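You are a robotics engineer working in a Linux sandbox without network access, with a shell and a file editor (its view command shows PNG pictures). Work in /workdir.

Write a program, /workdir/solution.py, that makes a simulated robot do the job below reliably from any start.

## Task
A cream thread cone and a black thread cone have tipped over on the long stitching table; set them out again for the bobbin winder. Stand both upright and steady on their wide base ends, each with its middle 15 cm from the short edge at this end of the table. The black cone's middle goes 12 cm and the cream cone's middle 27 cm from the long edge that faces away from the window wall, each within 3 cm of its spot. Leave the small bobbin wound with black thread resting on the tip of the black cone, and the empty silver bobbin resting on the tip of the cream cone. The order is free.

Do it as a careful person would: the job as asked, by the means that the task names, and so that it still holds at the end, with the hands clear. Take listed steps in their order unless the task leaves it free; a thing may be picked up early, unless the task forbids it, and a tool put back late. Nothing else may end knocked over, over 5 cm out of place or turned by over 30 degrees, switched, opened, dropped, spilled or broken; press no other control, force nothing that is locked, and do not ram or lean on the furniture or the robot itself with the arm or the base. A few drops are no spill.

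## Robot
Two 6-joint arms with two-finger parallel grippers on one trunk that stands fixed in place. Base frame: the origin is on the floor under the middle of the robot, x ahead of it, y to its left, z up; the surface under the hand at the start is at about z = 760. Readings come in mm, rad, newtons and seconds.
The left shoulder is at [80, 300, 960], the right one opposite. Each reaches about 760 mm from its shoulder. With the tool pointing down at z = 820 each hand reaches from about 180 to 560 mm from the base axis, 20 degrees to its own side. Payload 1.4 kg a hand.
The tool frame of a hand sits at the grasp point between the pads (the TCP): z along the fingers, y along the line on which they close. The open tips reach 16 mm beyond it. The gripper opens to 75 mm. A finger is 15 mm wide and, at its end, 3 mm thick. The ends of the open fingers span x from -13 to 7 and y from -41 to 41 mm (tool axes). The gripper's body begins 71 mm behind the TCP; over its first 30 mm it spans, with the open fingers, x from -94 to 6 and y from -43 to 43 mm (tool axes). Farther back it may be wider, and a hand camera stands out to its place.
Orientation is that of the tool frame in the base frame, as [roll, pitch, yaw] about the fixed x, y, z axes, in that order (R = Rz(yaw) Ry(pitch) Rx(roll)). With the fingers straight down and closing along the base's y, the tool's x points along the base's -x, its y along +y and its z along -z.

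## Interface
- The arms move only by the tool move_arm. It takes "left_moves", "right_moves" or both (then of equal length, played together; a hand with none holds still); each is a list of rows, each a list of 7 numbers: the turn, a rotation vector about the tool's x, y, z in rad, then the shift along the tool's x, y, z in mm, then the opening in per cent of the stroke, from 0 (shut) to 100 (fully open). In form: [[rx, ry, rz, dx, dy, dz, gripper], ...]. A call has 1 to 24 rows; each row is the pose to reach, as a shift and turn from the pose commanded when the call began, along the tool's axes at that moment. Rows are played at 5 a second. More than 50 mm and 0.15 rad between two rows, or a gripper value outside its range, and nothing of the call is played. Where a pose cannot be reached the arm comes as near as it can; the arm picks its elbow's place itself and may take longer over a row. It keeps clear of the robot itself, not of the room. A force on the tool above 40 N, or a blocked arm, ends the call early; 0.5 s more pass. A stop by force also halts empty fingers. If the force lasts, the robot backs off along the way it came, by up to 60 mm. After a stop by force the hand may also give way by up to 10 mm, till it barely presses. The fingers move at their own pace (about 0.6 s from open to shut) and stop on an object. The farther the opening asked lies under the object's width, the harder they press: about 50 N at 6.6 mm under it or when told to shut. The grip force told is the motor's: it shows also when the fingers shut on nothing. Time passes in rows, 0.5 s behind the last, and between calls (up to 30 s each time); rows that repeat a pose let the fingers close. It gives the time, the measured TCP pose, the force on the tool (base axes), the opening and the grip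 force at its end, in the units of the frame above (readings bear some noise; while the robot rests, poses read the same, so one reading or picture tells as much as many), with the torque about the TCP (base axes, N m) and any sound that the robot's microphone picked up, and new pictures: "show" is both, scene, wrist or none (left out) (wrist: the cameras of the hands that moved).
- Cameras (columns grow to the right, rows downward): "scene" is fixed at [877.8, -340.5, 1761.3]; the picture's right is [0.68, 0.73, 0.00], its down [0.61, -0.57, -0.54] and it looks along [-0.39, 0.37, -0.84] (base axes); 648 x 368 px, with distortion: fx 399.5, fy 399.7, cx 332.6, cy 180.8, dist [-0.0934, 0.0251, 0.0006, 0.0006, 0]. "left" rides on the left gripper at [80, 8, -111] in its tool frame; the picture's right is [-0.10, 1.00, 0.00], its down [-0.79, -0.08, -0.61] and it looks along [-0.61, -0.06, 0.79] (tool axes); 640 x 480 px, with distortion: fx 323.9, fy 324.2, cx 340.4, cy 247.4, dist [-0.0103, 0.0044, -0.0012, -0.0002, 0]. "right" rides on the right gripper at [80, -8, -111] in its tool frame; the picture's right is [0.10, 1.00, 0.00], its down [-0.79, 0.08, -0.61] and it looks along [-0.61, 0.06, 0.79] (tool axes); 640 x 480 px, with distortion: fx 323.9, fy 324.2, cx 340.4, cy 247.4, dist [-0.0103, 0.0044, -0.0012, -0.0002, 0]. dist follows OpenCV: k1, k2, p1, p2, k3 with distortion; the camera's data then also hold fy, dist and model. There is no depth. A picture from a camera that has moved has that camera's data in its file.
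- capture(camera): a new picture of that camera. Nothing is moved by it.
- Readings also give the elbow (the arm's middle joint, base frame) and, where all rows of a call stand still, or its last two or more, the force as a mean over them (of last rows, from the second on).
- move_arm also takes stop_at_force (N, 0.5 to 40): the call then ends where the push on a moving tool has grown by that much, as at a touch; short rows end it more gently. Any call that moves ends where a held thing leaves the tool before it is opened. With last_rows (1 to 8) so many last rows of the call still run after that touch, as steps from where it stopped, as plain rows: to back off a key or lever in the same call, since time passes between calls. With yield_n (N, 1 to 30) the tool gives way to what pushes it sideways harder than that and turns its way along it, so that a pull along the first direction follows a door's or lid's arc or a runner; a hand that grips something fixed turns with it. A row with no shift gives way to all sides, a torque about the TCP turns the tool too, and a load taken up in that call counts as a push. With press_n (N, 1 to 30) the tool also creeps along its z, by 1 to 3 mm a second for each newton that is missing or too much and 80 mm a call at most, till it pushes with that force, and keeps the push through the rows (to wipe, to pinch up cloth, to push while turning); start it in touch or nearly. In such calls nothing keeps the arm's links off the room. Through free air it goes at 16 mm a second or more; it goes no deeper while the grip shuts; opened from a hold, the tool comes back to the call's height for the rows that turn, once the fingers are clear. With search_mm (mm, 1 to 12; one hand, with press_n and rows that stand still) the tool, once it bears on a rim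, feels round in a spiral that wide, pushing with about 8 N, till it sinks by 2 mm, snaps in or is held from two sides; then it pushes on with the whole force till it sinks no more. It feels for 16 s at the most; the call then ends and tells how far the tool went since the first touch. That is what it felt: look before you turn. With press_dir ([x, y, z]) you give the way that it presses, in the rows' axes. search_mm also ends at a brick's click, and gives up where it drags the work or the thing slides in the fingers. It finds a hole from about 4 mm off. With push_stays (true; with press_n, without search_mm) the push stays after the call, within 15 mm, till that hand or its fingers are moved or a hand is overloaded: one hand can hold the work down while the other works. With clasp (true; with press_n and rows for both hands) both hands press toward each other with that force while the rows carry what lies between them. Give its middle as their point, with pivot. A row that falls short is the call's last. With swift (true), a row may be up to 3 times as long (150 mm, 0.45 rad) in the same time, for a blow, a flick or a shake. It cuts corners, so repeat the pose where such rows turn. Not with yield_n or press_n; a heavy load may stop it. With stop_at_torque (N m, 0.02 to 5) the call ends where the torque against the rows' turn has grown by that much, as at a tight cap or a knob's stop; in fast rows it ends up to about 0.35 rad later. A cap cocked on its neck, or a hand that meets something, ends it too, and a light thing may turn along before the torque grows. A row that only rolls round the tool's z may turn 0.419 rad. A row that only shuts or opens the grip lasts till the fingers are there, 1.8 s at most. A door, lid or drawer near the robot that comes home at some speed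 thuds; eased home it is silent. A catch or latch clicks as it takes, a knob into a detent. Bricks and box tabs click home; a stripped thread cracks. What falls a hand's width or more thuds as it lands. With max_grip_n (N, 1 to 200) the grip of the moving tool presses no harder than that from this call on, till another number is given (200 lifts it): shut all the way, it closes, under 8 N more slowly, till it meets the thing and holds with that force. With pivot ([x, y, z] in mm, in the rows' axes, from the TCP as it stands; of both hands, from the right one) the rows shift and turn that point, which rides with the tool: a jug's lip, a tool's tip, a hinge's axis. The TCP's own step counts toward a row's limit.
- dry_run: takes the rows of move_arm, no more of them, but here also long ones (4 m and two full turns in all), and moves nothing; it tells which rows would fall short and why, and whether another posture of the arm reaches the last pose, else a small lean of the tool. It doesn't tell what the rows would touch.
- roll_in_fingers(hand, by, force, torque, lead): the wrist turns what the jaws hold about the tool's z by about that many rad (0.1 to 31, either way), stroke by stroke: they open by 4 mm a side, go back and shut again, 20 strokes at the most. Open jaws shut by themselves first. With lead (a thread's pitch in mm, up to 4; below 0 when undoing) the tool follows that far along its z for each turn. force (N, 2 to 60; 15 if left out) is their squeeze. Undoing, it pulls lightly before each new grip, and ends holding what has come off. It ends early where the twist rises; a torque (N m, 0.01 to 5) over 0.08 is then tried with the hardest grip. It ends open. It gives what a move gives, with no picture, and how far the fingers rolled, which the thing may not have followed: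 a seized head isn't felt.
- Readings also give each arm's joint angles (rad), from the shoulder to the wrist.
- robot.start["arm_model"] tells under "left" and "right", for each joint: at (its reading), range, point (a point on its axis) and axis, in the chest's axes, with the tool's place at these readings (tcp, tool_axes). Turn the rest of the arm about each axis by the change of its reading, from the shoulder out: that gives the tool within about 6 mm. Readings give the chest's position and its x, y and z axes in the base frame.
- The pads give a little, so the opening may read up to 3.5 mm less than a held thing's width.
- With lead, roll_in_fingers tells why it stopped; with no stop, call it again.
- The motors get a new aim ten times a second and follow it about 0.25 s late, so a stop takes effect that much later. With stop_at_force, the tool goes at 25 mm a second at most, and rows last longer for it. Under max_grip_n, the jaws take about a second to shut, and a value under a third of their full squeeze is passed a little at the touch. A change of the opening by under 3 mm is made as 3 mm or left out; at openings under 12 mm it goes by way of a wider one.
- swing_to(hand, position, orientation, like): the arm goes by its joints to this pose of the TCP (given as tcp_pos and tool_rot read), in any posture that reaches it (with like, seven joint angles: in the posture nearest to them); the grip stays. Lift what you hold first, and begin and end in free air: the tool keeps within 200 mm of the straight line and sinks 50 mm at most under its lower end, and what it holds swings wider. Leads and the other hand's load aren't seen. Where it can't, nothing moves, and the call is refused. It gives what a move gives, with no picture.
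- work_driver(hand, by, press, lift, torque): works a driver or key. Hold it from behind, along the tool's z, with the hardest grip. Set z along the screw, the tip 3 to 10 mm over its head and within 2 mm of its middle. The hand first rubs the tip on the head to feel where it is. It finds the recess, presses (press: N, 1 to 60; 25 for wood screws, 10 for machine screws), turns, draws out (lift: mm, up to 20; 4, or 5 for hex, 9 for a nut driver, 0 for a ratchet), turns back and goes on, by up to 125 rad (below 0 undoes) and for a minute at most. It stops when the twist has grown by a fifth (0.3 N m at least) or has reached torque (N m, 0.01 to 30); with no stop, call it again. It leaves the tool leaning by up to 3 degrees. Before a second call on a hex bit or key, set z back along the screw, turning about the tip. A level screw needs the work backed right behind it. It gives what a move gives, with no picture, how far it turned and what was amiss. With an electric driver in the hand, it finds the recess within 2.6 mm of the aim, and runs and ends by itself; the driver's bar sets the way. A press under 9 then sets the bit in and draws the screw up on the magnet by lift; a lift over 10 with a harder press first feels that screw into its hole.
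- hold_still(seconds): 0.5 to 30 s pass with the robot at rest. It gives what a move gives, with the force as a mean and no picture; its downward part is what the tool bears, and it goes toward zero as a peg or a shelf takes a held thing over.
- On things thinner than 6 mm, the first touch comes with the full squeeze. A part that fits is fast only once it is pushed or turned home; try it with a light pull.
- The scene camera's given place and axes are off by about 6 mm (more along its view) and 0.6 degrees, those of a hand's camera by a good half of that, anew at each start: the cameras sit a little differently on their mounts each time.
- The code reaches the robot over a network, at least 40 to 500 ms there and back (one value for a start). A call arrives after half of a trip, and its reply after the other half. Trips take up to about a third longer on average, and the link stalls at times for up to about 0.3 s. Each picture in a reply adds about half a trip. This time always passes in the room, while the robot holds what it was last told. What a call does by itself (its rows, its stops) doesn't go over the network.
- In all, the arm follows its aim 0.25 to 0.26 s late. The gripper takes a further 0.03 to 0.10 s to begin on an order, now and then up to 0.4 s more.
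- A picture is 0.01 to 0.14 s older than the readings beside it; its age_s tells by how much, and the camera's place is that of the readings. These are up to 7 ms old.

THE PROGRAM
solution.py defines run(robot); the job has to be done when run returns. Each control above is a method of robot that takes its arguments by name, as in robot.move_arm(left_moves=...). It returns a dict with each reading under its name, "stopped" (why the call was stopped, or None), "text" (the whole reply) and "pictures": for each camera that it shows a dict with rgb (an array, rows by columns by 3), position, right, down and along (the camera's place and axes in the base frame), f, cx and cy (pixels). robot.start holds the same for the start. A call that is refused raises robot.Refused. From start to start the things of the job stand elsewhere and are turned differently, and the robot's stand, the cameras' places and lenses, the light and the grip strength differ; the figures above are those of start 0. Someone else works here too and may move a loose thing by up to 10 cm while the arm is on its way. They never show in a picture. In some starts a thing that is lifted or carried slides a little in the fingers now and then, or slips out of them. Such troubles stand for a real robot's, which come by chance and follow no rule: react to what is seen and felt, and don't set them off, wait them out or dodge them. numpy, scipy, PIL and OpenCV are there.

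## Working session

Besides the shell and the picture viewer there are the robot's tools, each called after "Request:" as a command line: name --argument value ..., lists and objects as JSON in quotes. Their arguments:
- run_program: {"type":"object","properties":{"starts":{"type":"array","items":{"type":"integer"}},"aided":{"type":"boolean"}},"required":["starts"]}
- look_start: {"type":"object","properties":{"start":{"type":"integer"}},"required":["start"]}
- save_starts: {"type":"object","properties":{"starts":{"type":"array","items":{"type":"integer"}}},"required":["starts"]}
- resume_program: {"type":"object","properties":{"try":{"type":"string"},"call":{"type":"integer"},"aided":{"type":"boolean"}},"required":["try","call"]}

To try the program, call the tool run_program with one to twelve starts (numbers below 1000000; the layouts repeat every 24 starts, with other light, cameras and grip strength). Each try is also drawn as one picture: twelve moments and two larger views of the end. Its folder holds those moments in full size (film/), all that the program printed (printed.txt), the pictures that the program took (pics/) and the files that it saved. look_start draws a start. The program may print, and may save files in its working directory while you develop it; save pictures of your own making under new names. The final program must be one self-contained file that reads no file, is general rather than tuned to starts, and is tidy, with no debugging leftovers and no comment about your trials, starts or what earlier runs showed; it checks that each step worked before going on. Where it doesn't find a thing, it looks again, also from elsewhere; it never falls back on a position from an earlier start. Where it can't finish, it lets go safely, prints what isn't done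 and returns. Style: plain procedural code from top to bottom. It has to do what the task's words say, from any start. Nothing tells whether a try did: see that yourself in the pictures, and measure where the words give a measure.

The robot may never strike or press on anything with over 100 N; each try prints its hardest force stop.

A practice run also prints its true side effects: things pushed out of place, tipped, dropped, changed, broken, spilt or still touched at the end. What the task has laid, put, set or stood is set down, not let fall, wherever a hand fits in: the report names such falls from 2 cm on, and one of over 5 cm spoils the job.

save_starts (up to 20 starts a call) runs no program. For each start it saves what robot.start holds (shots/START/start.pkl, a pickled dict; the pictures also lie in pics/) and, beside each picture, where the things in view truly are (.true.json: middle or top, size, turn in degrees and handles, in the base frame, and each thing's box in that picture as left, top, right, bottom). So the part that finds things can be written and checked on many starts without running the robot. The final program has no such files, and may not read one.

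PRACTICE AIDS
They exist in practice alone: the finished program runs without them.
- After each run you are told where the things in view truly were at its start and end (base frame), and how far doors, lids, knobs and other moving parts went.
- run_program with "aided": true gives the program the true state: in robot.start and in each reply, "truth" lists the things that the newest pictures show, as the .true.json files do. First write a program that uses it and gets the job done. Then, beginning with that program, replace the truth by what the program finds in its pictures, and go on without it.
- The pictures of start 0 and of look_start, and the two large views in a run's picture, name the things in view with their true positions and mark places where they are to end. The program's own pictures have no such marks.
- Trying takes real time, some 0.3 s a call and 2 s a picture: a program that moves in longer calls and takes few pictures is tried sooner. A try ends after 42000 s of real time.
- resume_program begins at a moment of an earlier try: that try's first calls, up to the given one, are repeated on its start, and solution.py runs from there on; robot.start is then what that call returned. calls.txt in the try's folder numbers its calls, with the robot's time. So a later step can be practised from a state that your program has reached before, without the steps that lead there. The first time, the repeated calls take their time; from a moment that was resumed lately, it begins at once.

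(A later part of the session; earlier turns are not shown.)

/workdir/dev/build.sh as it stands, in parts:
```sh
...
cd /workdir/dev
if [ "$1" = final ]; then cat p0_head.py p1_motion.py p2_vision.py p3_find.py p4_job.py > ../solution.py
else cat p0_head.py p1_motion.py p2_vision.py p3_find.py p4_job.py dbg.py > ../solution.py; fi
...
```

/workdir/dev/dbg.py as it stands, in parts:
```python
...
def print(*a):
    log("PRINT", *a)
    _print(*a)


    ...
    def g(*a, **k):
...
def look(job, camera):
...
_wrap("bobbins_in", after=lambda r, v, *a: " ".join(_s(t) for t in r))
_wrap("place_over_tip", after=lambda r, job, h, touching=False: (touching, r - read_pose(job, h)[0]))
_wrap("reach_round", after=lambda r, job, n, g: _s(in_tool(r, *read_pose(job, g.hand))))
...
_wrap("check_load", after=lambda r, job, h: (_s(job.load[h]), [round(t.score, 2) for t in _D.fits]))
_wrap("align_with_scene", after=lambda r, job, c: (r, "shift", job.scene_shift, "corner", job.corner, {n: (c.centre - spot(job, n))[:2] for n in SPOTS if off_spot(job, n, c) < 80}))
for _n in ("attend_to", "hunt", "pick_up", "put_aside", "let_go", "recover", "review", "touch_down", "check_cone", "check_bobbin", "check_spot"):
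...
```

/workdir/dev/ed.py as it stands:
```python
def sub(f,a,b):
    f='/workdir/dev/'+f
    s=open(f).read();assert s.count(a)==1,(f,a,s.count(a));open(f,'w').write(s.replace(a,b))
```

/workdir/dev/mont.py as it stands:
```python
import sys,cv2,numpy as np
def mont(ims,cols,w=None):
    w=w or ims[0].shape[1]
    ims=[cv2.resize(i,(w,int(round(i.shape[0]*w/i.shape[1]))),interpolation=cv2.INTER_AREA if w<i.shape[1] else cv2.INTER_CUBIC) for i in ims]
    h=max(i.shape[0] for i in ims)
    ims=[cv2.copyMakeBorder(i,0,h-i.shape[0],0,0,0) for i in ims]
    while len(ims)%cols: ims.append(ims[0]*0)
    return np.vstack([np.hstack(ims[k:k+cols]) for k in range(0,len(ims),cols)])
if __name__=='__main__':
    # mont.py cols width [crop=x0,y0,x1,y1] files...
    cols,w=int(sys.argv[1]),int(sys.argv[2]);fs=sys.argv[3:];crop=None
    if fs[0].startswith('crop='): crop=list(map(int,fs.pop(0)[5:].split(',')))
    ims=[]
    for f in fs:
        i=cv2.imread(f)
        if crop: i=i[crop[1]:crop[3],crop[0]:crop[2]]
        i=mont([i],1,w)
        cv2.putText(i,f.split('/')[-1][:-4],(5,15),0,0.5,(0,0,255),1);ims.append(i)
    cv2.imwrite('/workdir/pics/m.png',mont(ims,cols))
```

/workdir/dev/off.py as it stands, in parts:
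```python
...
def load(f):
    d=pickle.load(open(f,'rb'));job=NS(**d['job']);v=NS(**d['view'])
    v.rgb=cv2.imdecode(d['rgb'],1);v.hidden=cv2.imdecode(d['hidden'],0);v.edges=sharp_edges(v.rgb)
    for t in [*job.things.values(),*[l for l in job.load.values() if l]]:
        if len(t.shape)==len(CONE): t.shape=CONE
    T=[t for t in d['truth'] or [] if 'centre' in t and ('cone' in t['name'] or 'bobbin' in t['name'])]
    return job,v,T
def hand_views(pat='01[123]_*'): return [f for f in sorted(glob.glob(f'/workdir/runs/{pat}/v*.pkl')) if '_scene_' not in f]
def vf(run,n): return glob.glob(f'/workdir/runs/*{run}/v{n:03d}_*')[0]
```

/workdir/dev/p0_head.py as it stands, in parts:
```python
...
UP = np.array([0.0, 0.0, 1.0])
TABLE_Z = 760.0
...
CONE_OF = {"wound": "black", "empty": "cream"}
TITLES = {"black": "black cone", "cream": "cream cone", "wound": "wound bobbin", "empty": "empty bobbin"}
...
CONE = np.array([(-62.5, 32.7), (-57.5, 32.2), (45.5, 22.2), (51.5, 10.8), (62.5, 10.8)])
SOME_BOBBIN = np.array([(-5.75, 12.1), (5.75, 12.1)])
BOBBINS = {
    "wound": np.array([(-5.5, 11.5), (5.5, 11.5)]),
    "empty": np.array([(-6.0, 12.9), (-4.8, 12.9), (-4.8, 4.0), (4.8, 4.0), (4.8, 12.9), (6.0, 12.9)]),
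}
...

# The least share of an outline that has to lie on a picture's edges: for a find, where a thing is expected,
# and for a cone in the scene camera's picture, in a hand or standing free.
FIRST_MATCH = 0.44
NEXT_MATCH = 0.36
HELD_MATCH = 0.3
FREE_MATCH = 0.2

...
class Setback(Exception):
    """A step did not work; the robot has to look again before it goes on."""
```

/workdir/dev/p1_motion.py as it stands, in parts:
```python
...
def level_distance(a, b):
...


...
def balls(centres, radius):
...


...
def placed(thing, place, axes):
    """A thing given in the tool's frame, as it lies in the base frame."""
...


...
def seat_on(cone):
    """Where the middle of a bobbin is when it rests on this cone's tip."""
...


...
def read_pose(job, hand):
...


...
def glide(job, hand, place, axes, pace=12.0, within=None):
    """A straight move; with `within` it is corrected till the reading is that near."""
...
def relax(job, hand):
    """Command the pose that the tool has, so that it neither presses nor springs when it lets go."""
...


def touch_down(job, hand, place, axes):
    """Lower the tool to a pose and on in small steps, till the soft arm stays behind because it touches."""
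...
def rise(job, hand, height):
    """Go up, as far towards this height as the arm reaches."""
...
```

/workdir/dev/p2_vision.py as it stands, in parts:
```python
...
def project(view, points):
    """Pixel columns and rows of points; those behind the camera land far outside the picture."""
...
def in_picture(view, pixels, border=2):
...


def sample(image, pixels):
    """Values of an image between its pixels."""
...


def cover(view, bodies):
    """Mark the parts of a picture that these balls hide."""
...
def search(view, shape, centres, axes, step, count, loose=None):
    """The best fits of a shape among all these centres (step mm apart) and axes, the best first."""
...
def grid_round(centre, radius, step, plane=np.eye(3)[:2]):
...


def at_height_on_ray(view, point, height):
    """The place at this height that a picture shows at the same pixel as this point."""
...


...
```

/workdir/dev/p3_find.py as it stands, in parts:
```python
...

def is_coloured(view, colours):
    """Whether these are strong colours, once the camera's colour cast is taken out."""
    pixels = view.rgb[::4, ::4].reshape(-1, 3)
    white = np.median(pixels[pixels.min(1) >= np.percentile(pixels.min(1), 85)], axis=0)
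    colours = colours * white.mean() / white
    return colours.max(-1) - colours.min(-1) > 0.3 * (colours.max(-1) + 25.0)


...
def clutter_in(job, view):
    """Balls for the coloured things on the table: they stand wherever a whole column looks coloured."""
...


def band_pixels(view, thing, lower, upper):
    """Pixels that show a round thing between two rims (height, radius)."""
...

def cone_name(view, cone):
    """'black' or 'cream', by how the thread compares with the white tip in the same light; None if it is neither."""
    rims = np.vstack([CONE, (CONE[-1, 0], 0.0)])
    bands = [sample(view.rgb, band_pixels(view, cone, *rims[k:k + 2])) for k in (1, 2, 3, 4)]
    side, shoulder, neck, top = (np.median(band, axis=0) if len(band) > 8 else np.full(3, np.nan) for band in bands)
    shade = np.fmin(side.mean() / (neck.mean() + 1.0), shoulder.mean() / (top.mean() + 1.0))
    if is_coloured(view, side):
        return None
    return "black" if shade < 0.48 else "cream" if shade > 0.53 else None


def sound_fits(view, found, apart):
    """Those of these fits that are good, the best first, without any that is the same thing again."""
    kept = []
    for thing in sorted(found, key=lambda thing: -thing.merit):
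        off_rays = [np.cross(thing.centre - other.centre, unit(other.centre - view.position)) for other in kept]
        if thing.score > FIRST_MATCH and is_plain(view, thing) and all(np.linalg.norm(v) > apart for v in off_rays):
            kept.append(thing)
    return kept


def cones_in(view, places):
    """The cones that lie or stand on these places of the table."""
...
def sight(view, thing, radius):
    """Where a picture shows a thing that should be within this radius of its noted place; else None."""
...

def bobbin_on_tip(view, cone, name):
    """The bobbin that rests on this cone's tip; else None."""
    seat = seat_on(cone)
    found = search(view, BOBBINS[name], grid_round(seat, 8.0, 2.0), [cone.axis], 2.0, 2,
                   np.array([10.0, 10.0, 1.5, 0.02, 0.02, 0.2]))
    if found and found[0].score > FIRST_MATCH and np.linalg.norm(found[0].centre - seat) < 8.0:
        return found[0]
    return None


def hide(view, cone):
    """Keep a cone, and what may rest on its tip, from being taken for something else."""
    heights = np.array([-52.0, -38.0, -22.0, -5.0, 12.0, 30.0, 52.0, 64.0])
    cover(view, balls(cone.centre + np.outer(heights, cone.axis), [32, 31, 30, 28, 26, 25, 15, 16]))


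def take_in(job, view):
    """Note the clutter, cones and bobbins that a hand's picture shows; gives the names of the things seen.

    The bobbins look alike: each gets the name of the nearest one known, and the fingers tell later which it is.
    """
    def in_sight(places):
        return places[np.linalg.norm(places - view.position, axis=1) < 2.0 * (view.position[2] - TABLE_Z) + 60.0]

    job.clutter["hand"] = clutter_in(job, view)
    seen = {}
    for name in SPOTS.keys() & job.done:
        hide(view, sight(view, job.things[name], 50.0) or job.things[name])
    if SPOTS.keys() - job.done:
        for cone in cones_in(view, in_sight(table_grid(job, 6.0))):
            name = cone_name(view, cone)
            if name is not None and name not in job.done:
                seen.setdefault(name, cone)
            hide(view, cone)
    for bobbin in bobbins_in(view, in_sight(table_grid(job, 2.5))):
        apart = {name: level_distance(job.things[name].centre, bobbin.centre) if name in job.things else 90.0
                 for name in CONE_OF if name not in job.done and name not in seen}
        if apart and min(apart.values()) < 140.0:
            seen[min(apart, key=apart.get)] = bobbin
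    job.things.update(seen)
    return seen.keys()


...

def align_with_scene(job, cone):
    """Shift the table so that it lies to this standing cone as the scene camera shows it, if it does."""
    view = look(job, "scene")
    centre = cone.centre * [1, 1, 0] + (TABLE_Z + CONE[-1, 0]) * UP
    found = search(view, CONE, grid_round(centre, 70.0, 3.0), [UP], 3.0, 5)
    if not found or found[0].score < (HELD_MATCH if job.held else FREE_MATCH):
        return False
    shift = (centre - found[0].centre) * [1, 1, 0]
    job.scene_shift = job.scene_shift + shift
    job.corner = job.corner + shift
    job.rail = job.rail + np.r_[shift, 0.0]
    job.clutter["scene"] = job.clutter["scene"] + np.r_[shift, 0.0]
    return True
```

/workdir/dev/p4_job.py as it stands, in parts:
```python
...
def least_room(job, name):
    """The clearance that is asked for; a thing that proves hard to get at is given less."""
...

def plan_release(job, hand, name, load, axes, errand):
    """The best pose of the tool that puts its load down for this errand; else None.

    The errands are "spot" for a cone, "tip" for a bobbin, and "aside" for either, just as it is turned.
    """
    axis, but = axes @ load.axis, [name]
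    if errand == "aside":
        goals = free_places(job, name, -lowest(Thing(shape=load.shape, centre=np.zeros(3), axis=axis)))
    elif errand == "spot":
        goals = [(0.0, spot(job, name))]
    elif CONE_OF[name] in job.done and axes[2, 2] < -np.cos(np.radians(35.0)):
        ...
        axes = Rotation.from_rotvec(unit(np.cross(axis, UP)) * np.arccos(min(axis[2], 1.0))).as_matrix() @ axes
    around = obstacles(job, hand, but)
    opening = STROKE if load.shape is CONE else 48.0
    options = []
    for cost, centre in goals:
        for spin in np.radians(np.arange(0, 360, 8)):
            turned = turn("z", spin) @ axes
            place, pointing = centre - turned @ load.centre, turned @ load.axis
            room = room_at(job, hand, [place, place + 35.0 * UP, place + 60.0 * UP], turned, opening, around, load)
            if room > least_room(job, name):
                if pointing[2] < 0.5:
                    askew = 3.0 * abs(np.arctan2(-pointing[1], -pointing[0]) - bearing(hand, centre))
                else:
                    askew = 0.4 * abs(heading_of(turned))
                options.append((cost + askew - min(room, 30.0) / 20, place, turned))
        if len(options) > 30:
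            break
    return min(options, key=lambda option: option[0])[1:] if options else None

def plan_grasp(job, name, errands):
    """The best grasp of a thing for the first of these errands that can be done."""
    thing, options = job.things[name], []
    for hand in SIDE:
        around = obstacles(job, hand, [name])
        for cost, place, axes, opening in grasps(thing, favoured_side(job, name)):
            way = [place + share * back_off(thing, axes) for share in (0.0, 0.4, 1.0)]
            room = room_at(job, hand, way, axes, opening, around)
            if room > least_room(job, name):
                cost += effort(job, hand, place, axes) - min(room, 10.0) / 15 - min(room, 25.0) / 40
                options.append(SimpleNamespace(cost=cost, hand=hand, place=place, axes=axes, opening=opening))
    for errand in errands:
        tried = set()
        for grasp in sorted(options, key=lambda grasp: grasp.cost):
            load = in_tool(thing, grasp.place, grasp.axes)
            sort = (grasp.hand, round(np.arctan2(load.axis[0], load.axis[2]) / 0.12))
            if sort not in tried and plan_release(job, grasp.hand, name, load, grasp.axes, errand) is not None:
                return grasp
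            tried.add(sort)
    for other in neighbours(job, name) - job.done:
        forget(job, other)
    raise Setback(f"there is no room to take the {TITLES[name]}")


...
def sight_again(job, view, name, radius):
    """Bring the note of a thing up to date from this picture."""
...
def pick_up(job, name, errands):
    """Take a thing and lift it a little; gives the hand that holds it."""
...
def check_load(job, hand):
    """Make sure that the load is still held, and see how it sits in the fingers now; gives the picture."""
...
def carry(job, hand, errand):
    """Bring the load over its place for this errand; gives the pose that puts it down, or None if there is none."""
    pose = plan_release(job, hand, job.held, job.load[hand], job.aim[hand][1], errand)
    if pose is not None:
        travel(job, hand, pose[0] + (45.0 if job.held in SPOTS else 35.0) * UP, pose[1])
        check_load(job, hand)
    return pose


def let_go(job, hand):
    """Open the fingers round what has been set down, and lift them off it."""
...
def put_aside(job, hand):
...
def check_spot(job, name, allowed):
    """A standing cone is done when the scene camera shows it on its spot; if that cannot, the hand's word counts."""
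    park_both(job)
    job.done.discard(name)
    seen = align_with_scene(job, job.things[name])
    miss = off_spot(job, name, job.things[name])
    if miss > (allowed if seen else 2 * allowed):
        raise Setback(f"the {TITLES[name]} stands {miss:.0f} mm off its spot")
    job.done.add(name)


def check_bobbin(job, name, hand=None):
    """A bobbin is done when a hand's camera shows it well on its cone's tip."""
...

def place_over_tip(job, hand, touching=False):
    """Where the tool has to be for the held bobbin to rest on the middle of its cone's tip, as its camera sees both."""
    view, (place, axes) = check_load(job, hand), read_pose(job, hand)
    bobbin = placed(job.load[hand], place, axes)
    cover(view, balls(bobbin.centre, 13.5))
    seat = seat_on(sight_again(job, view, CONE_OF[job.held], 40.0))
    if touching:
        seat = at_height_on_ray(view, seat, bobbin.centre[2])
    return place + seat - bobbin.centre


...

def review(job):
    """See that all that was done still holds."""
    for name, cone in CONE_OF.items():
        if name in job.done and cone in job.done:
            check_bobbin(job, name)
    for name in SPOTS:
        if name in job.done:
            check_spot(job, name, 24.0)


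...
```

View /workdir/pics/m.png

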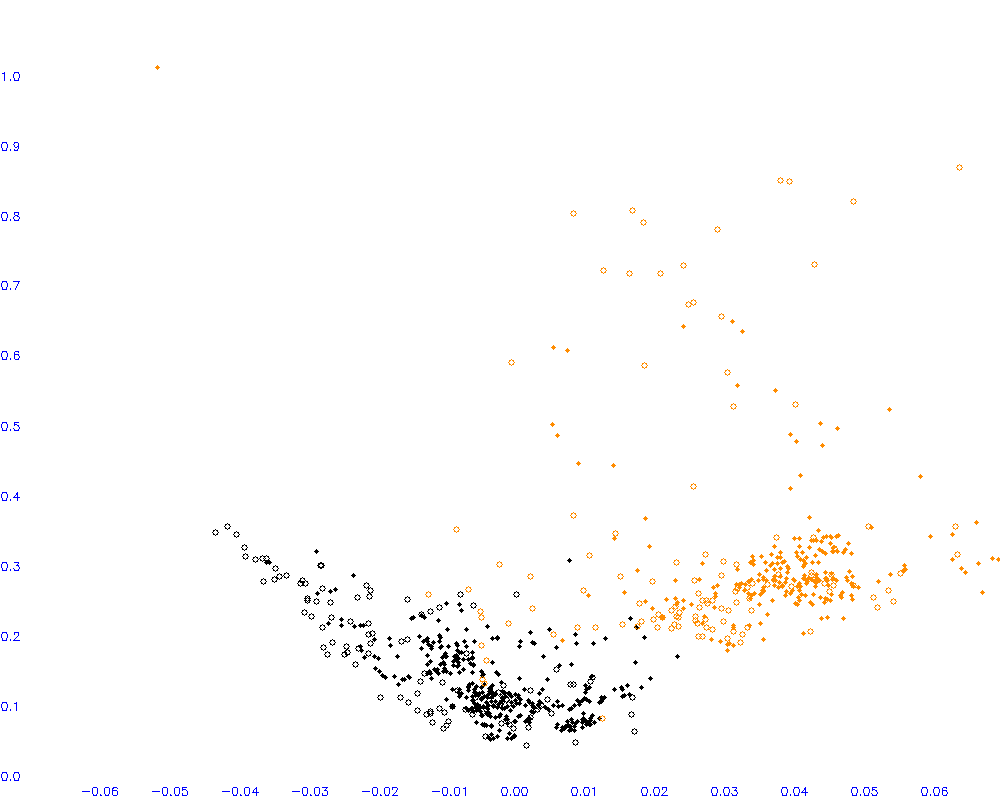

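```bash
cd /workdir/dev; export OMP_NUM_THREADS=1 OPENBLAS_NUM_THREADS=1; python3 t44.py grey 1 5 | tail -12; cat > t45.py <<'E'
import pickle,numpy as np,cv2,sys
R=sorted(pickle.load(open('names0.pkl','rb'))+pickle.load(open('names1.pkl','rb')),key=lambda x:x['f'])
R=[x for x in R if len(x['bands'][1])>8]
y=np.array([1 if x['n']=='cream' else -1 for x in R])
def feats(x,norm,bands):
    s=np.vstack([x['bands'][b] for b in bands])
    c=np.median(s,axis=0);g=x['grey']
    cn=c/g*g.mean()/x[norm].mean()
    return (cn[0]+cn[1])/2-cn[2],cn.mean()
for norm in ('white','grey'):
  for bands in ((1,),(1,2)):
    F=np.array([feats(x,norm,bands) for x in R])
    out=[]
    for k in (3,4,5,6,8):
        v=F[:,1]+k*F[:,0]
        out.append(f'{k}:{np.sort(v[y<0])[[-5,-2,-1]].round(2)}/{np.sort(v[y>0])[[0,1,2,5]].round(2)}')
    print(norm,bands,' '.join(out))
E
python3 t45.py
```

```text
cream 016_start98/v038_right_reach_round.pkl 0.29 [0.019 0.197]
cream 017_start129/v050_right_check_load.pkl 0.34 [0.018 0.25 ]
cream 017_start100/v093_right_check_load.pkl 0.42 [0.033 0.259]
cream 016_start105/v039_right_check_load.pkl 0.43 [0.032 0.27 ]
cream 017_start100/v092_right_check_load.pkl 0.44 [0.034 0.271]
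cream 017_start100/v083_left_check_load.pkl 0.44 [0.024 0.319]
black 014_start105/v046_left_hover_over.pkl 0.29 [0.008 0.244]
black 014_start97/v013_left_hover_over.pkl 0.27 [-0.011  0.326]
black 016_start105/v007_left_hover_over.pkl 0.27 [0.01  0.222]
black 017_start107/v069_right_check_bobbin.pkl 0.27 [-0.003  0.282]
black 014_start97/v047_left_hover_over.pkl 0.26 [-0.008  0.295]
black 017_start107/v068_right_check_bobbin.pkl 0.26 [-0.02   0.357]
white (1,) 3:[0.48 0.5  0.52]/[0.18 0.29 0.32 0.33] 4:[0.44 0.45 0.45]/[0.17 0.31 0.32 0.35] 5:[0.38 0.44 0.44]/[0.17 0.32 0.32 0.37] 6:[0.33 0.43 0.44]/[0.16 0.21 0.33 0.34] 8:[0.3  0.4  0.42]/[-0.05  0.1   0.11  0.16]
white (1, 2) 3:[0.28 0.29 0.3 ]/[0.26 0.3  0.36 0.39] 4:[0.26 0.28 0.28]/[0.27 0.32 0.39 0.42] 5:[0.26 0.27 0.29]/[0.29 0.34 0.42 0.44] 6:[0.26 0.28 0.29]/[0.31 0.34 0.36 0.46] 8:[0.25 0.3  0.31]/[0.12 0.16 0.35 0.46]
grey (1,) 3:[0.56 0.62 0.65]/[0.23 0.3  0.34 0.35] 4:[0.5  0.54 0.57]/[0.22 0.32 0.34 0.38] 5:[0.45 0.5  0.5 ]/[0.22 0.34 0.34 0.41] 6:[0.42 0.47 0.47]/[0.21 0.27 0.34 0.42] 8:[0.34 0.41 0.45]/[-0.07  0.13  0.13  0.2 ]
grey (1, 2) 3:[0.34 0.38 0.38]/[0.31 0.36 0.38 0.44] 4:[0.32 0.33 0.37]/[0.33 0.38 0.41 0.47] 5:[0.31 0.33 0.35]/[0.36 0.4  0.44 0.51] 6:[0.31 0.34 0.34]/[0.38 0.43 0.43 0.52] 8:[0.3  0.33 0.36]/[0.15 0.21 0.43 0.51]
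```

```bash
cd /workdir/dev; export OMP_NUM_THREADS=1 OPENBLAS_NUM_THREADS=1; python3 - <<'E'
from off import *
fs=hand_views();print(len(fs));import collections
print(collections.Counter(f.split('/')[-2] for f in fs))
d=pickle.load(open(fs[-1],'rb'));print(d['job'].keys());print([t for t in d['truth'] if 'cone' in t['name']])
d=pickle.load(open(fs[0],'rb'));print(d['job'].keys())
E
grep -l cone_name t*.py
```

```text
166
Counter({'011_start48': 7, '011_start49': 7, '011_start50': 7, '011_start52': 7, '012_start53': 7, '012_start54': 7, '012_start55': 7, '012_start57': 7, '012_start58': 7, '012_start59': 7, '012_start60': 7, '012_start61': 7, '012_start62': 7, '013_start63': 7, '013_start64': 7, '013_start65': 7, '013_start66': 7, '013_start67': 7, '013_start68': 7, '013_start69': 7, '013_start70': 7, '013_start71': 7, '012_start56': 6, '013_start75': 6})
dict_keys(['reply', 'aim', 'rest', 'opening', 'load', 'held', 'mount_errors', 'scene_shift', 'corner', 'table_axes', 'rail', 'clutter', 'things', 'last_seen', 'done', 'attempts'])
[{'name': 'thread cone', 'centre': [633.0, -50.0, 787.0], 'size': [66.0, 66.0, 125.0], 'yaw': -90.0, 'tilt': 96, 'foot_top_z': [739.0, 835.0]}, {'name': 'thread cone', 'centre': [634.0, 65.0, 787.0], 'size': [66.0, 66.0, 125.0], 'yaw': -90.0, 'tilt': 96, 'foot_top_z': [742.0, 832.0]}, {'name': 'thread cone', 'centre': [744.0, -290.0, 822.0], 'size': [66.0, 66.0, 125.0], 'yaw': 29.0, 'tilt': 0, 'foot_top_z': [760.0, 885.0]}]
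dict_keys(['reply', 'aim', 'rest', 'opening', 'load', 'held', 'mount_errors', 'scene_shift', 'corner', 'table_axes', 'rail', 'clutter', 'things', 'last_seen', 'done', 'attempts'])
t24.py
t42.py
t43.py
```

```bash
cd /workdir/dev; export OMP_NUM_THREADS=1 OPENBLAS_NUM_THREADS=1; cat > t46.py <<'E'
from off import *
def value(view,cone):
    pixels = view.rgb[::4, ::4].reshape(-1, 3)
    white = np.median(pixels[pixels.min(1) >= np.percentile(pixels.min(1), 85)], axis=0)
    ok=pixels[(pixels.max(1)<245)&(pixels.min(1)>0.55*white.min())]
    g=np.median(ok,axis=0)
    s=sample(view.rgb,np.vstack([band_pixels(view,cone,*CONE[k:k+2]) for k in (1,2)]))
    c=np.median(s,axis=0)/g*g.mean()/white.mean()
    return c.mean()+5*((c[0]+c[1])/2-c[2]),len(s)
out=[]
for f in hand_views()[int(sys.argv[1])::2]:
    job,v,T=load(f);s=int(f.split('start')[1].split('/')[0])
    t=json.load(open(f'/workdir/shots/{s%24}/pics/000_scene.true.json'))['things']
    for n,x in zip(('cream','black'),t):
        c=np.array(x['centre'],float)
        if not in_picture(v,project(v,c)): continue
        r=cones_in(v,grid_round(c*[1,1,0]+[0,0,760],55.,6.))
        if r: out.append((f[14:],n,cone_name(v,r[0]),*value(v,r[0])))
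pickle.dump(out,open(f'nn{sys.argv[1]}.pkl','wb'))
E
time (python3 t46.py 0 & python3 t46.py 1; wait); python3 - <<'E'
import pickle
R=pickle.load(open('nn0.pkl','rb'))+pickle.load(open('nn1.pkl','rb'))
print(len(R),sum(r[1]!=r[2] for r in R))
for r in sorted([r for r in R if r[1]=='cream'],key=lambda r:r[3])[:6]+sorted([r for r in R if r[1]=='black'],key=lambda r:-r[3])[:6]: print(r)
E
```

```text
237 22
('012_start53/v003_right_run.pkl', 'cream', 'cream', np.float64(0.4722385269144731), 192)
('013_start71/v006_right_run.pkl', 'cream', 'cream', np.float64(0.4746838389895687), 288)
('012_start53/v007_left_run.pkl', 'cream', 'cream', np.float64(0.4945324323537794), 180)
('011_start48/v007_left_run.pkl', 'cream', 'cream', np.float64(0.5021850226209283), 204)
('012_start58/v007_left_run.pkl', 'cream', 'cream', np.float64(0.5087832065207905), 240)
('013_start64/v006_right_run.pkl', 'cream', 'cream', np.float64(0.5141045348490306), 187)
('013_start68/v001_right_run.pkl', 'black', 'black', np.float64(0.3271322241960186), 192)
('013_start67/v006_left_run.pkl', 'black', 'black', np.float64(0.22544927261006276), 284)
('013_start68/v005_right_run.pkl', 'black', None, np.float64(0.20034815846605292), 129)
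('012_start55/v003_right_run.pkl', 'black', 'black', np.float64(0.19818518385608347), 182)
('012_start60/v001_right_run.pkl', 'black', None, np.float64(0.19420011154640793), 122)
('011_start50/v003_right_run.pkl', 'black', 'black', np.float64(0.18887962873125633), 182)
numpy/_core/fromnumeric.py:3860: RuntimeWarning: Mean of empty slice.
  return _methods._mean(a, axis=axis, dtype=dtype,
numpy/_core/_methods.py:136: RuntimeWarning: invalid value encountered in divide
  ret = um.true_divide(

real	2m47.488s
user	5m20.686s
sys	0m3.650s
```

```bash
cd /workdir/dev; export OMP_NUM_THREADS=1 OPENBLAS_NUM_THREADS=1; cat > /tmp/e.py <<'E'
import sys; sys.path.insert(0,'/workdir/dev')
from ed import sub
sub('p0_head.py','''SOME_BOBBIN =''','''CROWNED_CONE = np.vstack([CONE, (62.5, 12.1), (74.0, 12.1)])
SOME_BOBBIN =''')
sub('p3_find.py','''def is_coloured(view, colours):
    """Whether these are strong colours, once the camera's colour cast is taken out."""
    pixels = view.rgb[::4, ::4].reshape(-1, 3)
    white = np.median(pixels[pixels.min(1) >= np.percentile(pixels.min(1), 85)], axis=0)
    colours''','''def white_in(view):
    pixels = view.rgb[::4, ::4].reshape(-1, 3)
    return np.median(pixels[pixels.min(1) >= np.percentile(pixels.min(1), 85)], axis=0)


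def is_coloured(view, colours):
    """Whether these are strong colours, once the camera's colour cast is taken out."""
    white = white_in(view)
    colours''')
s=open('p3_find.py').read()
a=s.index('def cone_name');b=s.index('def sound_fits')
s=s[:a]+'''def cone_name(view, cone):
    """'black' or 'cream', by how light and how yellow the thread is beside the table; None if it is neither."""
    thread = sample(view.rgb, np.vstack([band_pixels(view, cone, *CONE[k:k + 2]) for k in (1, 2)]))
    if len(thread) < 9 or is_coloured(view, np.median(thread, axis=0)):
        return None
    white = white_in(view)
    not_overexposed = view.rgb[(view.rgb.max(2) < 245) & (view.rgb.min(2) > 0.55 * white.min())]
    cast = np.median(np.vstack([not_overexposed, white]), axis=0)
    red, green, blue = np.median(thread, axis=0) / cast * cast.mean() / white.mean()
    creaminess = (red + green + blue) / 3 + 5.0 * ((red + green) / 2 - blue)
    return "black" if creaminess < 0.34 else "cream" if creaminess > 0.39 else None


'''+s[b:]
a=s.index('def bobbin_on_tip');b=s.index('def hide')
s=s[:a]+'''def bobbin_on_tip(view, cone, name):
    """The bobbin that rests on this cone's tip; else None. Off the middle, the bare tip may look like one."""
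    seat = seat_on(cone)
    for bobbin in search(view, BOBBINS[name], grid_round(seat, 12.0, 2.0), [cone.axis], 2.0, 3,
                         np.array([10.0, 10.0, 1.5, 0.02, 0.02, 0.2])):
        off_middle = np.linalg.norm(bobbin.centre - seat)
        if off_middle < 13.0 and bobbin.score > TIP_MATCH + 0.01 * off_middle:
            return bobbin
    return None


'''+s[b:]
open('p3_find.py','w').write(s)
sub('p0_head.py','''# The least share of an outline that has to lie on a picture's edges: for a find, where a thing is expected,
# and for a cone in the scene camera's picture, in a hand or standing free.
FIRST_MATCH = 0.44
NEXT_MATCH = 0.36
''','''# The least share of an outline that has to lie on a picture's edges: for a find, where a thing is expected,
# for a bobbin on a tip, and for a cone in the scene camera's picture, in a hand or standing free.
FIRST_MATCH = 0.44
NEXT_MATCH = 0.36
TIP_MATCH = 0.47
''')
sub('p3_find.py','''    job.clutter["hand"] = clutter_in(job, view)
    seen = {}
''','''    job.clutter["hand"] = clutter_in(job, view)
    view, seen = SimpleNamespace(**{**vars(view), "hidden": view.hidden.copy()}), {}
''')
sub('p3_find.py','''def align_with_scene(job, cone):
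    """Shift the table so that it lies to this standing cone as the scene camera shows it, if it does."""
    view = look(job, "scene")
    centre = cone.centre * [1, 1, 0] + (TABLE_Z + CONE[-1, 0]) * UP
    found = search(view, CONE, grid_round(centre, 70.0, 3.0), [UP], 3.0, 5)
''','''def align_with_scene(job, name, cone):
    """Shift the table so that it lies to this standing cone as the scene camera shows it, if it does."""
    view = look(job, "scene")
    centre = cone.centre * [1, 1, 0] + (TABLE_Z + CONE[-1, 0]) * UP
    shape = CROWNED_CONE if name in map(CONE_OF.get, job.done) else CONE
    found = search(view, shape, grid_round(centre, 70.0, 3.0), [UP], 3.0, 5)
''')
sub('p4_job.py','align_with_scene(job, job.things[name])','align_with_scene(job, name, job.things[name])')
sub('p4_job.py','align_with_scene(job, cone)','align_with_scene(job, name, cone)')
sub('dbg.py','lambda r, job, c: (r, "shift"','lambda r, job, n, c: (r, "shift"')
sub('p4_job.py','check_spot(job, name, 24.0)','check_spot(job, name, 26.0)')
sub('p4_job.py','''def plan_release(job, hand, name, load, axes, errand):
    """The best pose of the tool that puts its load down for this errand; else None.
''','''def plan_release(job, hand, name, load, axes, errand, least):
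    """The best pose of the tool that puts its load down for this errand with at least this room; else None.
''')
sub('p4_job.py','''opening, around, load)
            if room > least_room(job, name):
                if pointing''','''opening, around, load)
            if room > least:
                if pointing''')
sub('p4_job.py','''    thing, options = job.things[name], []
''','''    thing, least, options = job.things[name], least_room(job, name), []
''')
sub('p4_job.py','''            if room > least_room(job, name):
                cost +=''','''            if room > least:
                cost +=''')
sub('p4_job.py','''plan_release(job, grasp.hand, name, load, grasp.axes, errand) is not None:''','''plan_release(job, grasp.hand, name, load, grasp.axes, errand, least) is not None:''')
sub('p4_job.py','''job.aim[hand][1], errand)
''','''job.aim[hand][1], errand, least_room(job, job.held) - 4.0)
''')
s=open('p4_job.py').read()
a=s.index('def place_over_tip');b=s.index('def review')
s=s[:a]+'''def place_over_tip(job, hand, height=None):
    """Where the tool has to be for the held bobbin to rest on the middle of its cone's tip, as its camera sees both.

    height is that of the tool when the bobbin bore on the tip, which is surer than the picture's depth.
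    """
    view, (place, axes) = check_load(job, hand), read_pose(job, hand)
    bobbin = placed(job.load[hand], place, axes)
    cover(view, balls(bobbin.centre, 13.5))
    seat = seat_on(sight_again(job, view, CONE_OF[job.held], 40.0))
    if height is not None:
        seat = at_height_on_ray(view, seat, bobbin.centre[2] + height - place[2])
    return place + seat - bobbin.centre


def set_bobbin(job, name):
    """Rest a bobbin on its cone's tip; one that has to be taken awkwardly is first put where it is handier."""
    hand = pick_up(job, name, ["tip", "aside"])
    name = job.held
    pose = carry(job, hand, "tip")
    if pose is None:
        return put_aside(job, hand)
    place, axes = place_over_tip(job, hand), pose[1]
    glide(job, hand, place + 12.0 * UP, axes, within=2.5)
    place = place_over_tip(job, hand)
    glide(job, hand, place + 6.0 * UP, axes, within=2.0)
    touch_down(job, hand, place, axes)
    height = read_pose(job, hand)[0][2] - 0.5
    for allowed in (3.0, 3.0, 3.5, 4.0, 5.0, 6.0):
        relax(job, hand)  # pressed, the cone leans
        place, reached = place_over_tip(job, hand, height), read_pose(job, hand)[0]
        if level_distance(place, reached) < allowed and abs(reached[2] - height) < allowed:
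            let_go(job, hand)
            return check_bobbin(job, name, hand)
        rise(job, hand, 8.0)
        glide(job, hand, place + 6.0 * UP, axes, within=2.0)
        glide(job, hand, place - 1.0 * UP, axes, pace=7.0)
    raise Setback(f"the {TITLES[name]} does not come onto the middle of the tip")


'''+s[b:]
open('p4_job.py','w').write(s)
sub('dbg.py','lambda r, job, h, touching=False: (touching,','lambda r, job, h, height=None: (height,')
E
python3 /tmp/e.py && ./build.sh && awk 'length>120{print FILENAME": "FNR}' p*.py; python3 - <<'E'
from off import *
for n in (34,35,36,37):
    job,v,T=load(vf('017_start100',n));c=sight(v,job.things['cream'],60.);b=bobbin_on_tip(v,c,'empty');print(cone_name(v,c),b and (b.score,b.centre-seat_on(c)))
for n in (75,78,81,86,88):
    job,v,T=load(vf('017_start107',n));c=sight(v,job.things['black'],60.);print(c and cone_name(v,c))
E
```

```text
1584 ../solution.py
cream (np.float64(0.8113633978677279), array([10.6,  3.9, -2.7]))
cream (np.float64(0.786008456792765), array([10. ,  5. , -2.2]))
cream (np.float64(0.8237397913499624), array([ 9.5,  6.7, -3.1]))
cream (np.float64(0.695706824044608), array([ 9.5,  2.8, -2.2]))
black
black
black
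black
black
```

Request:
run_program --starts '[120,121,123,125,126,127,128,132]' --aided true

```text
start 120: the program ran to its end; ended at 558 s after 394 calls; force stops 0; side effects: none; picture: runs/018_start120/film.png
truly, at the start (base frame, mm): thread cone middle [633.0, -50.0, 787.0], turned -90.0 degrees; thread cone middle [634.0, 65.0, 787.0], turned -90.0 degrees; empty bobbin middle [517.0, -350.0, 766.0], turned -13.0 degrees; bobbin middle [395.0, -58.0, 765.0], turned 120.0 degrees
truly, at the end (base frame, mm): thread cone middle [399.0, -121.0, 822.0], turned 174.0 degrees; thread cone middle [400.0, 28.0, 822.0], turned 16.0 degrees; empty bobbin middle [517.0, -350.0, 766.0], turned -13.0 degrees; bobbin middle [403.0, 27.0, 890.0], turned 100.0 degrees
Setback: the left arm stopped: stopped in row 13 (left hand): the held thing left the tool; the commanded pose is now the measured one.
Setback: the black cone is not where it was.
Setback: the black cone stands 17 mm off its spot.
Setback: the empty bobbin is not where it was.
Setback: the empty bobbin is not where it was.
Setback: the empty bobbin is not where it was.
Setback: the empty bobbin is not where it was.
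Setback: the empty bobbin is not where it was.
Setback: the empty bobbin is not where it was.
Setback: the empty bobbin is not where it was.
Setback: the empty bobbin is not where it was.
Setback: the cream cone stands 70 mm off its spot.
Not done: the empty bobbin is not in its place.

start 121: the program ran to its end; ended at 720 s after 457 calls; force stops 0; side effects: none; picture: runs/018_start121/film.png
truly, at the start (base frame, mm): thread cone middle [633.0, 0.0, 787.0], turned -90.0 degrees; thread cone middle [634.0, 115.0, 787.0], turned -90.0 degrees; empty bobbin middle [658.0, -236.0, 766.0], turned -26.0 degrees; bobbin middle [583.0, 73.0, 765.0], turned 96.0 degrees
truly, at the end (base frame, mm): thread cone middle [408.0, -78.0, 822.0], turned -144.0 degrees; thread cone middle [411.0, 72.0, 822.0], turned -16.0 degrees; empty bobbin middle [407.0, -79.0, 891.0], turned -18.0 degrees; bobbin middle [678.0, 25.0, 765.0], turned 93.0 degrees
Setback: the right arm stopped: stopped in row 7 (right hand): the held thing left the tool; the commanded pose is now the measured one.
Setback: the right arm stopped: stopped in row 9 (right hand): the held thing left the tool; the commanded pose is now the measured one.
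Setback: the wound bobbin is not where it was.
Setback: no clear way for the left arm.
While drawing back: no clear way for the left arm.
Setback: the wound bobbin is not where it was.
Setback: the fingers do not get round the wound bobbin.
Setback: no clear way for the left arm.
While drawing back: no clear way for the left arm.
Setback: the fingers do not get round the wound bobbin.
Setback: the fingers do not get round the wound bobbin.
Setback: no clear way for the left arm.
While drawing back: no clear way for the left arm.
Not done: the wound bobbin is not in its place.

start 123: the program ran to its end; ended at 316 s after 198 calls; force stops 0; side effects: none; picture: runs/018_start123/film.png
truly, at the start (base frame, mm): thread cone middle [633.0, -50.0, 787.0], turned -90.0 degrees; thread cone middle [634.0, 65.0, 787.0], turned -90.0 degrees; empty bobbin middle [519.0, -267.0, 766.0], turned -122.0 degrees; bobbin middle [280.0, 125.0, 765.0], turned -97.0 degrees; thread cone middle [744.0, -290.0, 822.0], turned 29.0 degrees; thread cone middle [824.0, -290.0, 822.0], turned 12.0 degrees
truly, at the end (base frame, mm): thread cone middle [406.0, -132.0, 822.0], turned -135.0 degrees; thread cone middle [406.0, 20.0, 822.0], turned -18.0 degrees; empty bobbin middle [549.0, -352.0, 766.0], turned -121.0 degrees; bobbin middle [407.0, 22.0, 890.0], turned -154.0 degrees
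Setback: the wound bobbin is not where it was.
Setback: the empty bobbin is not where it was.
Setback: the empty bobbin is not where it was.
Setback: the empty bobbin is not where it was.
Setback: the empty bobbin is not where it was.
Setback: the empty bobbin is not where it was.
Setback: the empty bobbin is not where it was.
Setback: the empty bobbin is not where it was.
Not done: the empty bobbin is not in its place.

start 125: the program ran to its end; ended at 757 s after 495 calls; force stops 0; side effects: none; picture: runs/018_start125/film.png
truly, at the start (base frame, mm): thread cone middle [633.0, -50.0, 787.0], turned -90.0 degrees; thread cone middle [629.0, 69.0, 787.0], turned -91.0 degrees; empty bobbin middle [672.0, -270.0, 766.0], turned -121.0 degrees; bobbin middle [398.0, -40.0, 765.0], turned -146.0 degrees
truly, at the end (base frame, mm): thread cone middle [478.0, -292.0, 822.0], turned 158.0 degrees; thread cone middle [407.0, 36.0, 822.0], turned -18.0 degrees; empty bobbin middle [478.0, -294.0, 891.0], turned 157.0 degrees; bobbin middle [410.0, 36.0, 890.0], turned -162.0 degrees
Setback: the cream cone stands 20 mm off its spot.
Setback: the cream cone is not where it was.
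Setback: the cream cone stands 27 mm off its spot.
Not done: the cream cone is not in its place.

start 126: the program ran to its end; ended at 419 s after 290 calls; force stops 0; side effects: none; picture: runs/018_start126/film.png
truly, at the start (base frame, mm): thread cone middle [633.0, -100.0, 787.0], turned -90.0 degrees; thread cone middle [634.0, 15.0, 787.0], turned -90.0 degrees; empty bobbin middle [579.0, -157.0, 766.0], turned 174.0 degrees; bobbin middle [404.0, -97.0, 765.0], turned -66.0 degrees; thread cone middle [817.0, -340.0, 822.0], turned 29.0 degrees
truly, at the end (base frame, mm): thread cone middle [400.0, -169.0, 822.0], turned -136.0 degrees; third stitching row table top top [2450.0, -200.0, 760.0], turned -180.0 degrees; thread cone middle [396.0, -24.0, 822.0], turned -13.0 degrees; empty bobbin middle [403.0, -167.0, 891.0], turned 161.0 degrees; bobbin middle [395.0, -23.0, 890.0], turned -84.0 degrees
Setback: the right arm stopped: stopped in row 6 (right hand): the held thing left the tool; the commanded pose is now the measured one.
Setback: the right arm stopped: stopped in row 12 (right hand): the held thing left the tool; the commanded pose is now the measured one.
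Setback: the black cone stands 17 mm off its spot.
Setback: there is no room to take the wound bobbin.
Setback: there is no room to take the wound bobbin.
Setback: there is no room to take the wound bobbin.

start 127: the program ran to its end; ended at 334 s after 229 calls; force stops 0; side effects: none; picture: runs/018_start127/film.png
truly, at the start (base frame, mm): thread cone middle [633.0, -50.0, 787.0], turned -90.0 degrees; thread cone middle [634.0, 65.0, 787.0], turned -90.0 degrees; empty bobbin middle [477.0, -228.0, 766.0], turned 137.0 degrees; bobbin middle [423.0, 106.0, 765.0], turned -146.0 degrees; thread cone middle [703.0, -290.0, 822.0], turned 29.0 degrees; thread cone middle [783.0, -290.0, 822.0], turned 12.0 degrees
truly, at the end (base frame, mm): thread cone middle [400.0, -125.0, 822.0], turned -134.0 degrees; thread cone middle [417.0, 24.0, 822.0], turned -19.0 degrees; empty bobbin middle [401.0, -124.0, 891.0], turned 121.0 degrees; bobbin middle [418.0, 24.0, 890.0], turned 123.0 degrees
Setback: the wound bobbin is not where it was.

start 128: the program ran to its end; ended at 325 s after 207 calls; force stops 0; side effects: none; picture: runs/018_start128/film.png
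truly, at the start (base frame, mm): thread cone middle [633.0, 0.0, 787.0], turned -90.0 degrees; thread cone middle [634.0, 115.0, 787.0], turned -90.0 degrees; empty bobbin middle [406.0, -239.0, 766.0], turned 70.0 degrees; bobbin middle [319.0, -9.0, 765.0], turned 68.0 degrees; thread cone middle [670.0, -240.0, 822.0], turned 29.0 degrees; thread cone middle [750.0, -240.0, 822.0], turned 12.0 degrees
truly, at the end (base frame, mm): thread cone middle [404.0, -74.0, 822.0], turned -132.0 degrees; thread cone middle [399.0, 85.0, 822.0], turned -15.0 degrees; empty bobbin middle [406.0, -73.0, 891.0], turned 58.0 degrees; bobbin middle [400.0, 85.0, 890.0], turned 40.0 degrees; thread cone middle [670.0, -240.0, 822.0], turned 29.0 degrees
Setback: the wound bobbin is not where it was.

start 132: the program ran to its end; ended at 371 s after 263 calls; force stops 0; side effects: none; picture: runs/018_start132/film.png
truly, at the start (base frame, mm): thread cone middle [633.0, -50.0, 787.0], turned -90.0 degrees; thread cone middle [634.0, 65.0, 787.0], turned -90.0 degrees; empty bobbin middle [504.0, -98.0, 766.0], turned -65.0 degrees; bobbin middle [394.0, 94.0, 765.0], turned 79.0 degrees; thread cone middle [797.0, -290.0, 822.0], turned 29.0 degrees
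truly, at the end (base frame, mm): thread cone middle [402.0, -132.0, 822.0], turned -139.0 degrees; thread cone middle [404.0, 19.0, 822.0], turned -21.0 degrees; empty bobbin middle [404.0, -130.0, 891.0], turned -89.0 degrees; bobbin middle [406.0, 21.0, 890.0], turned 55.0 degrees
```

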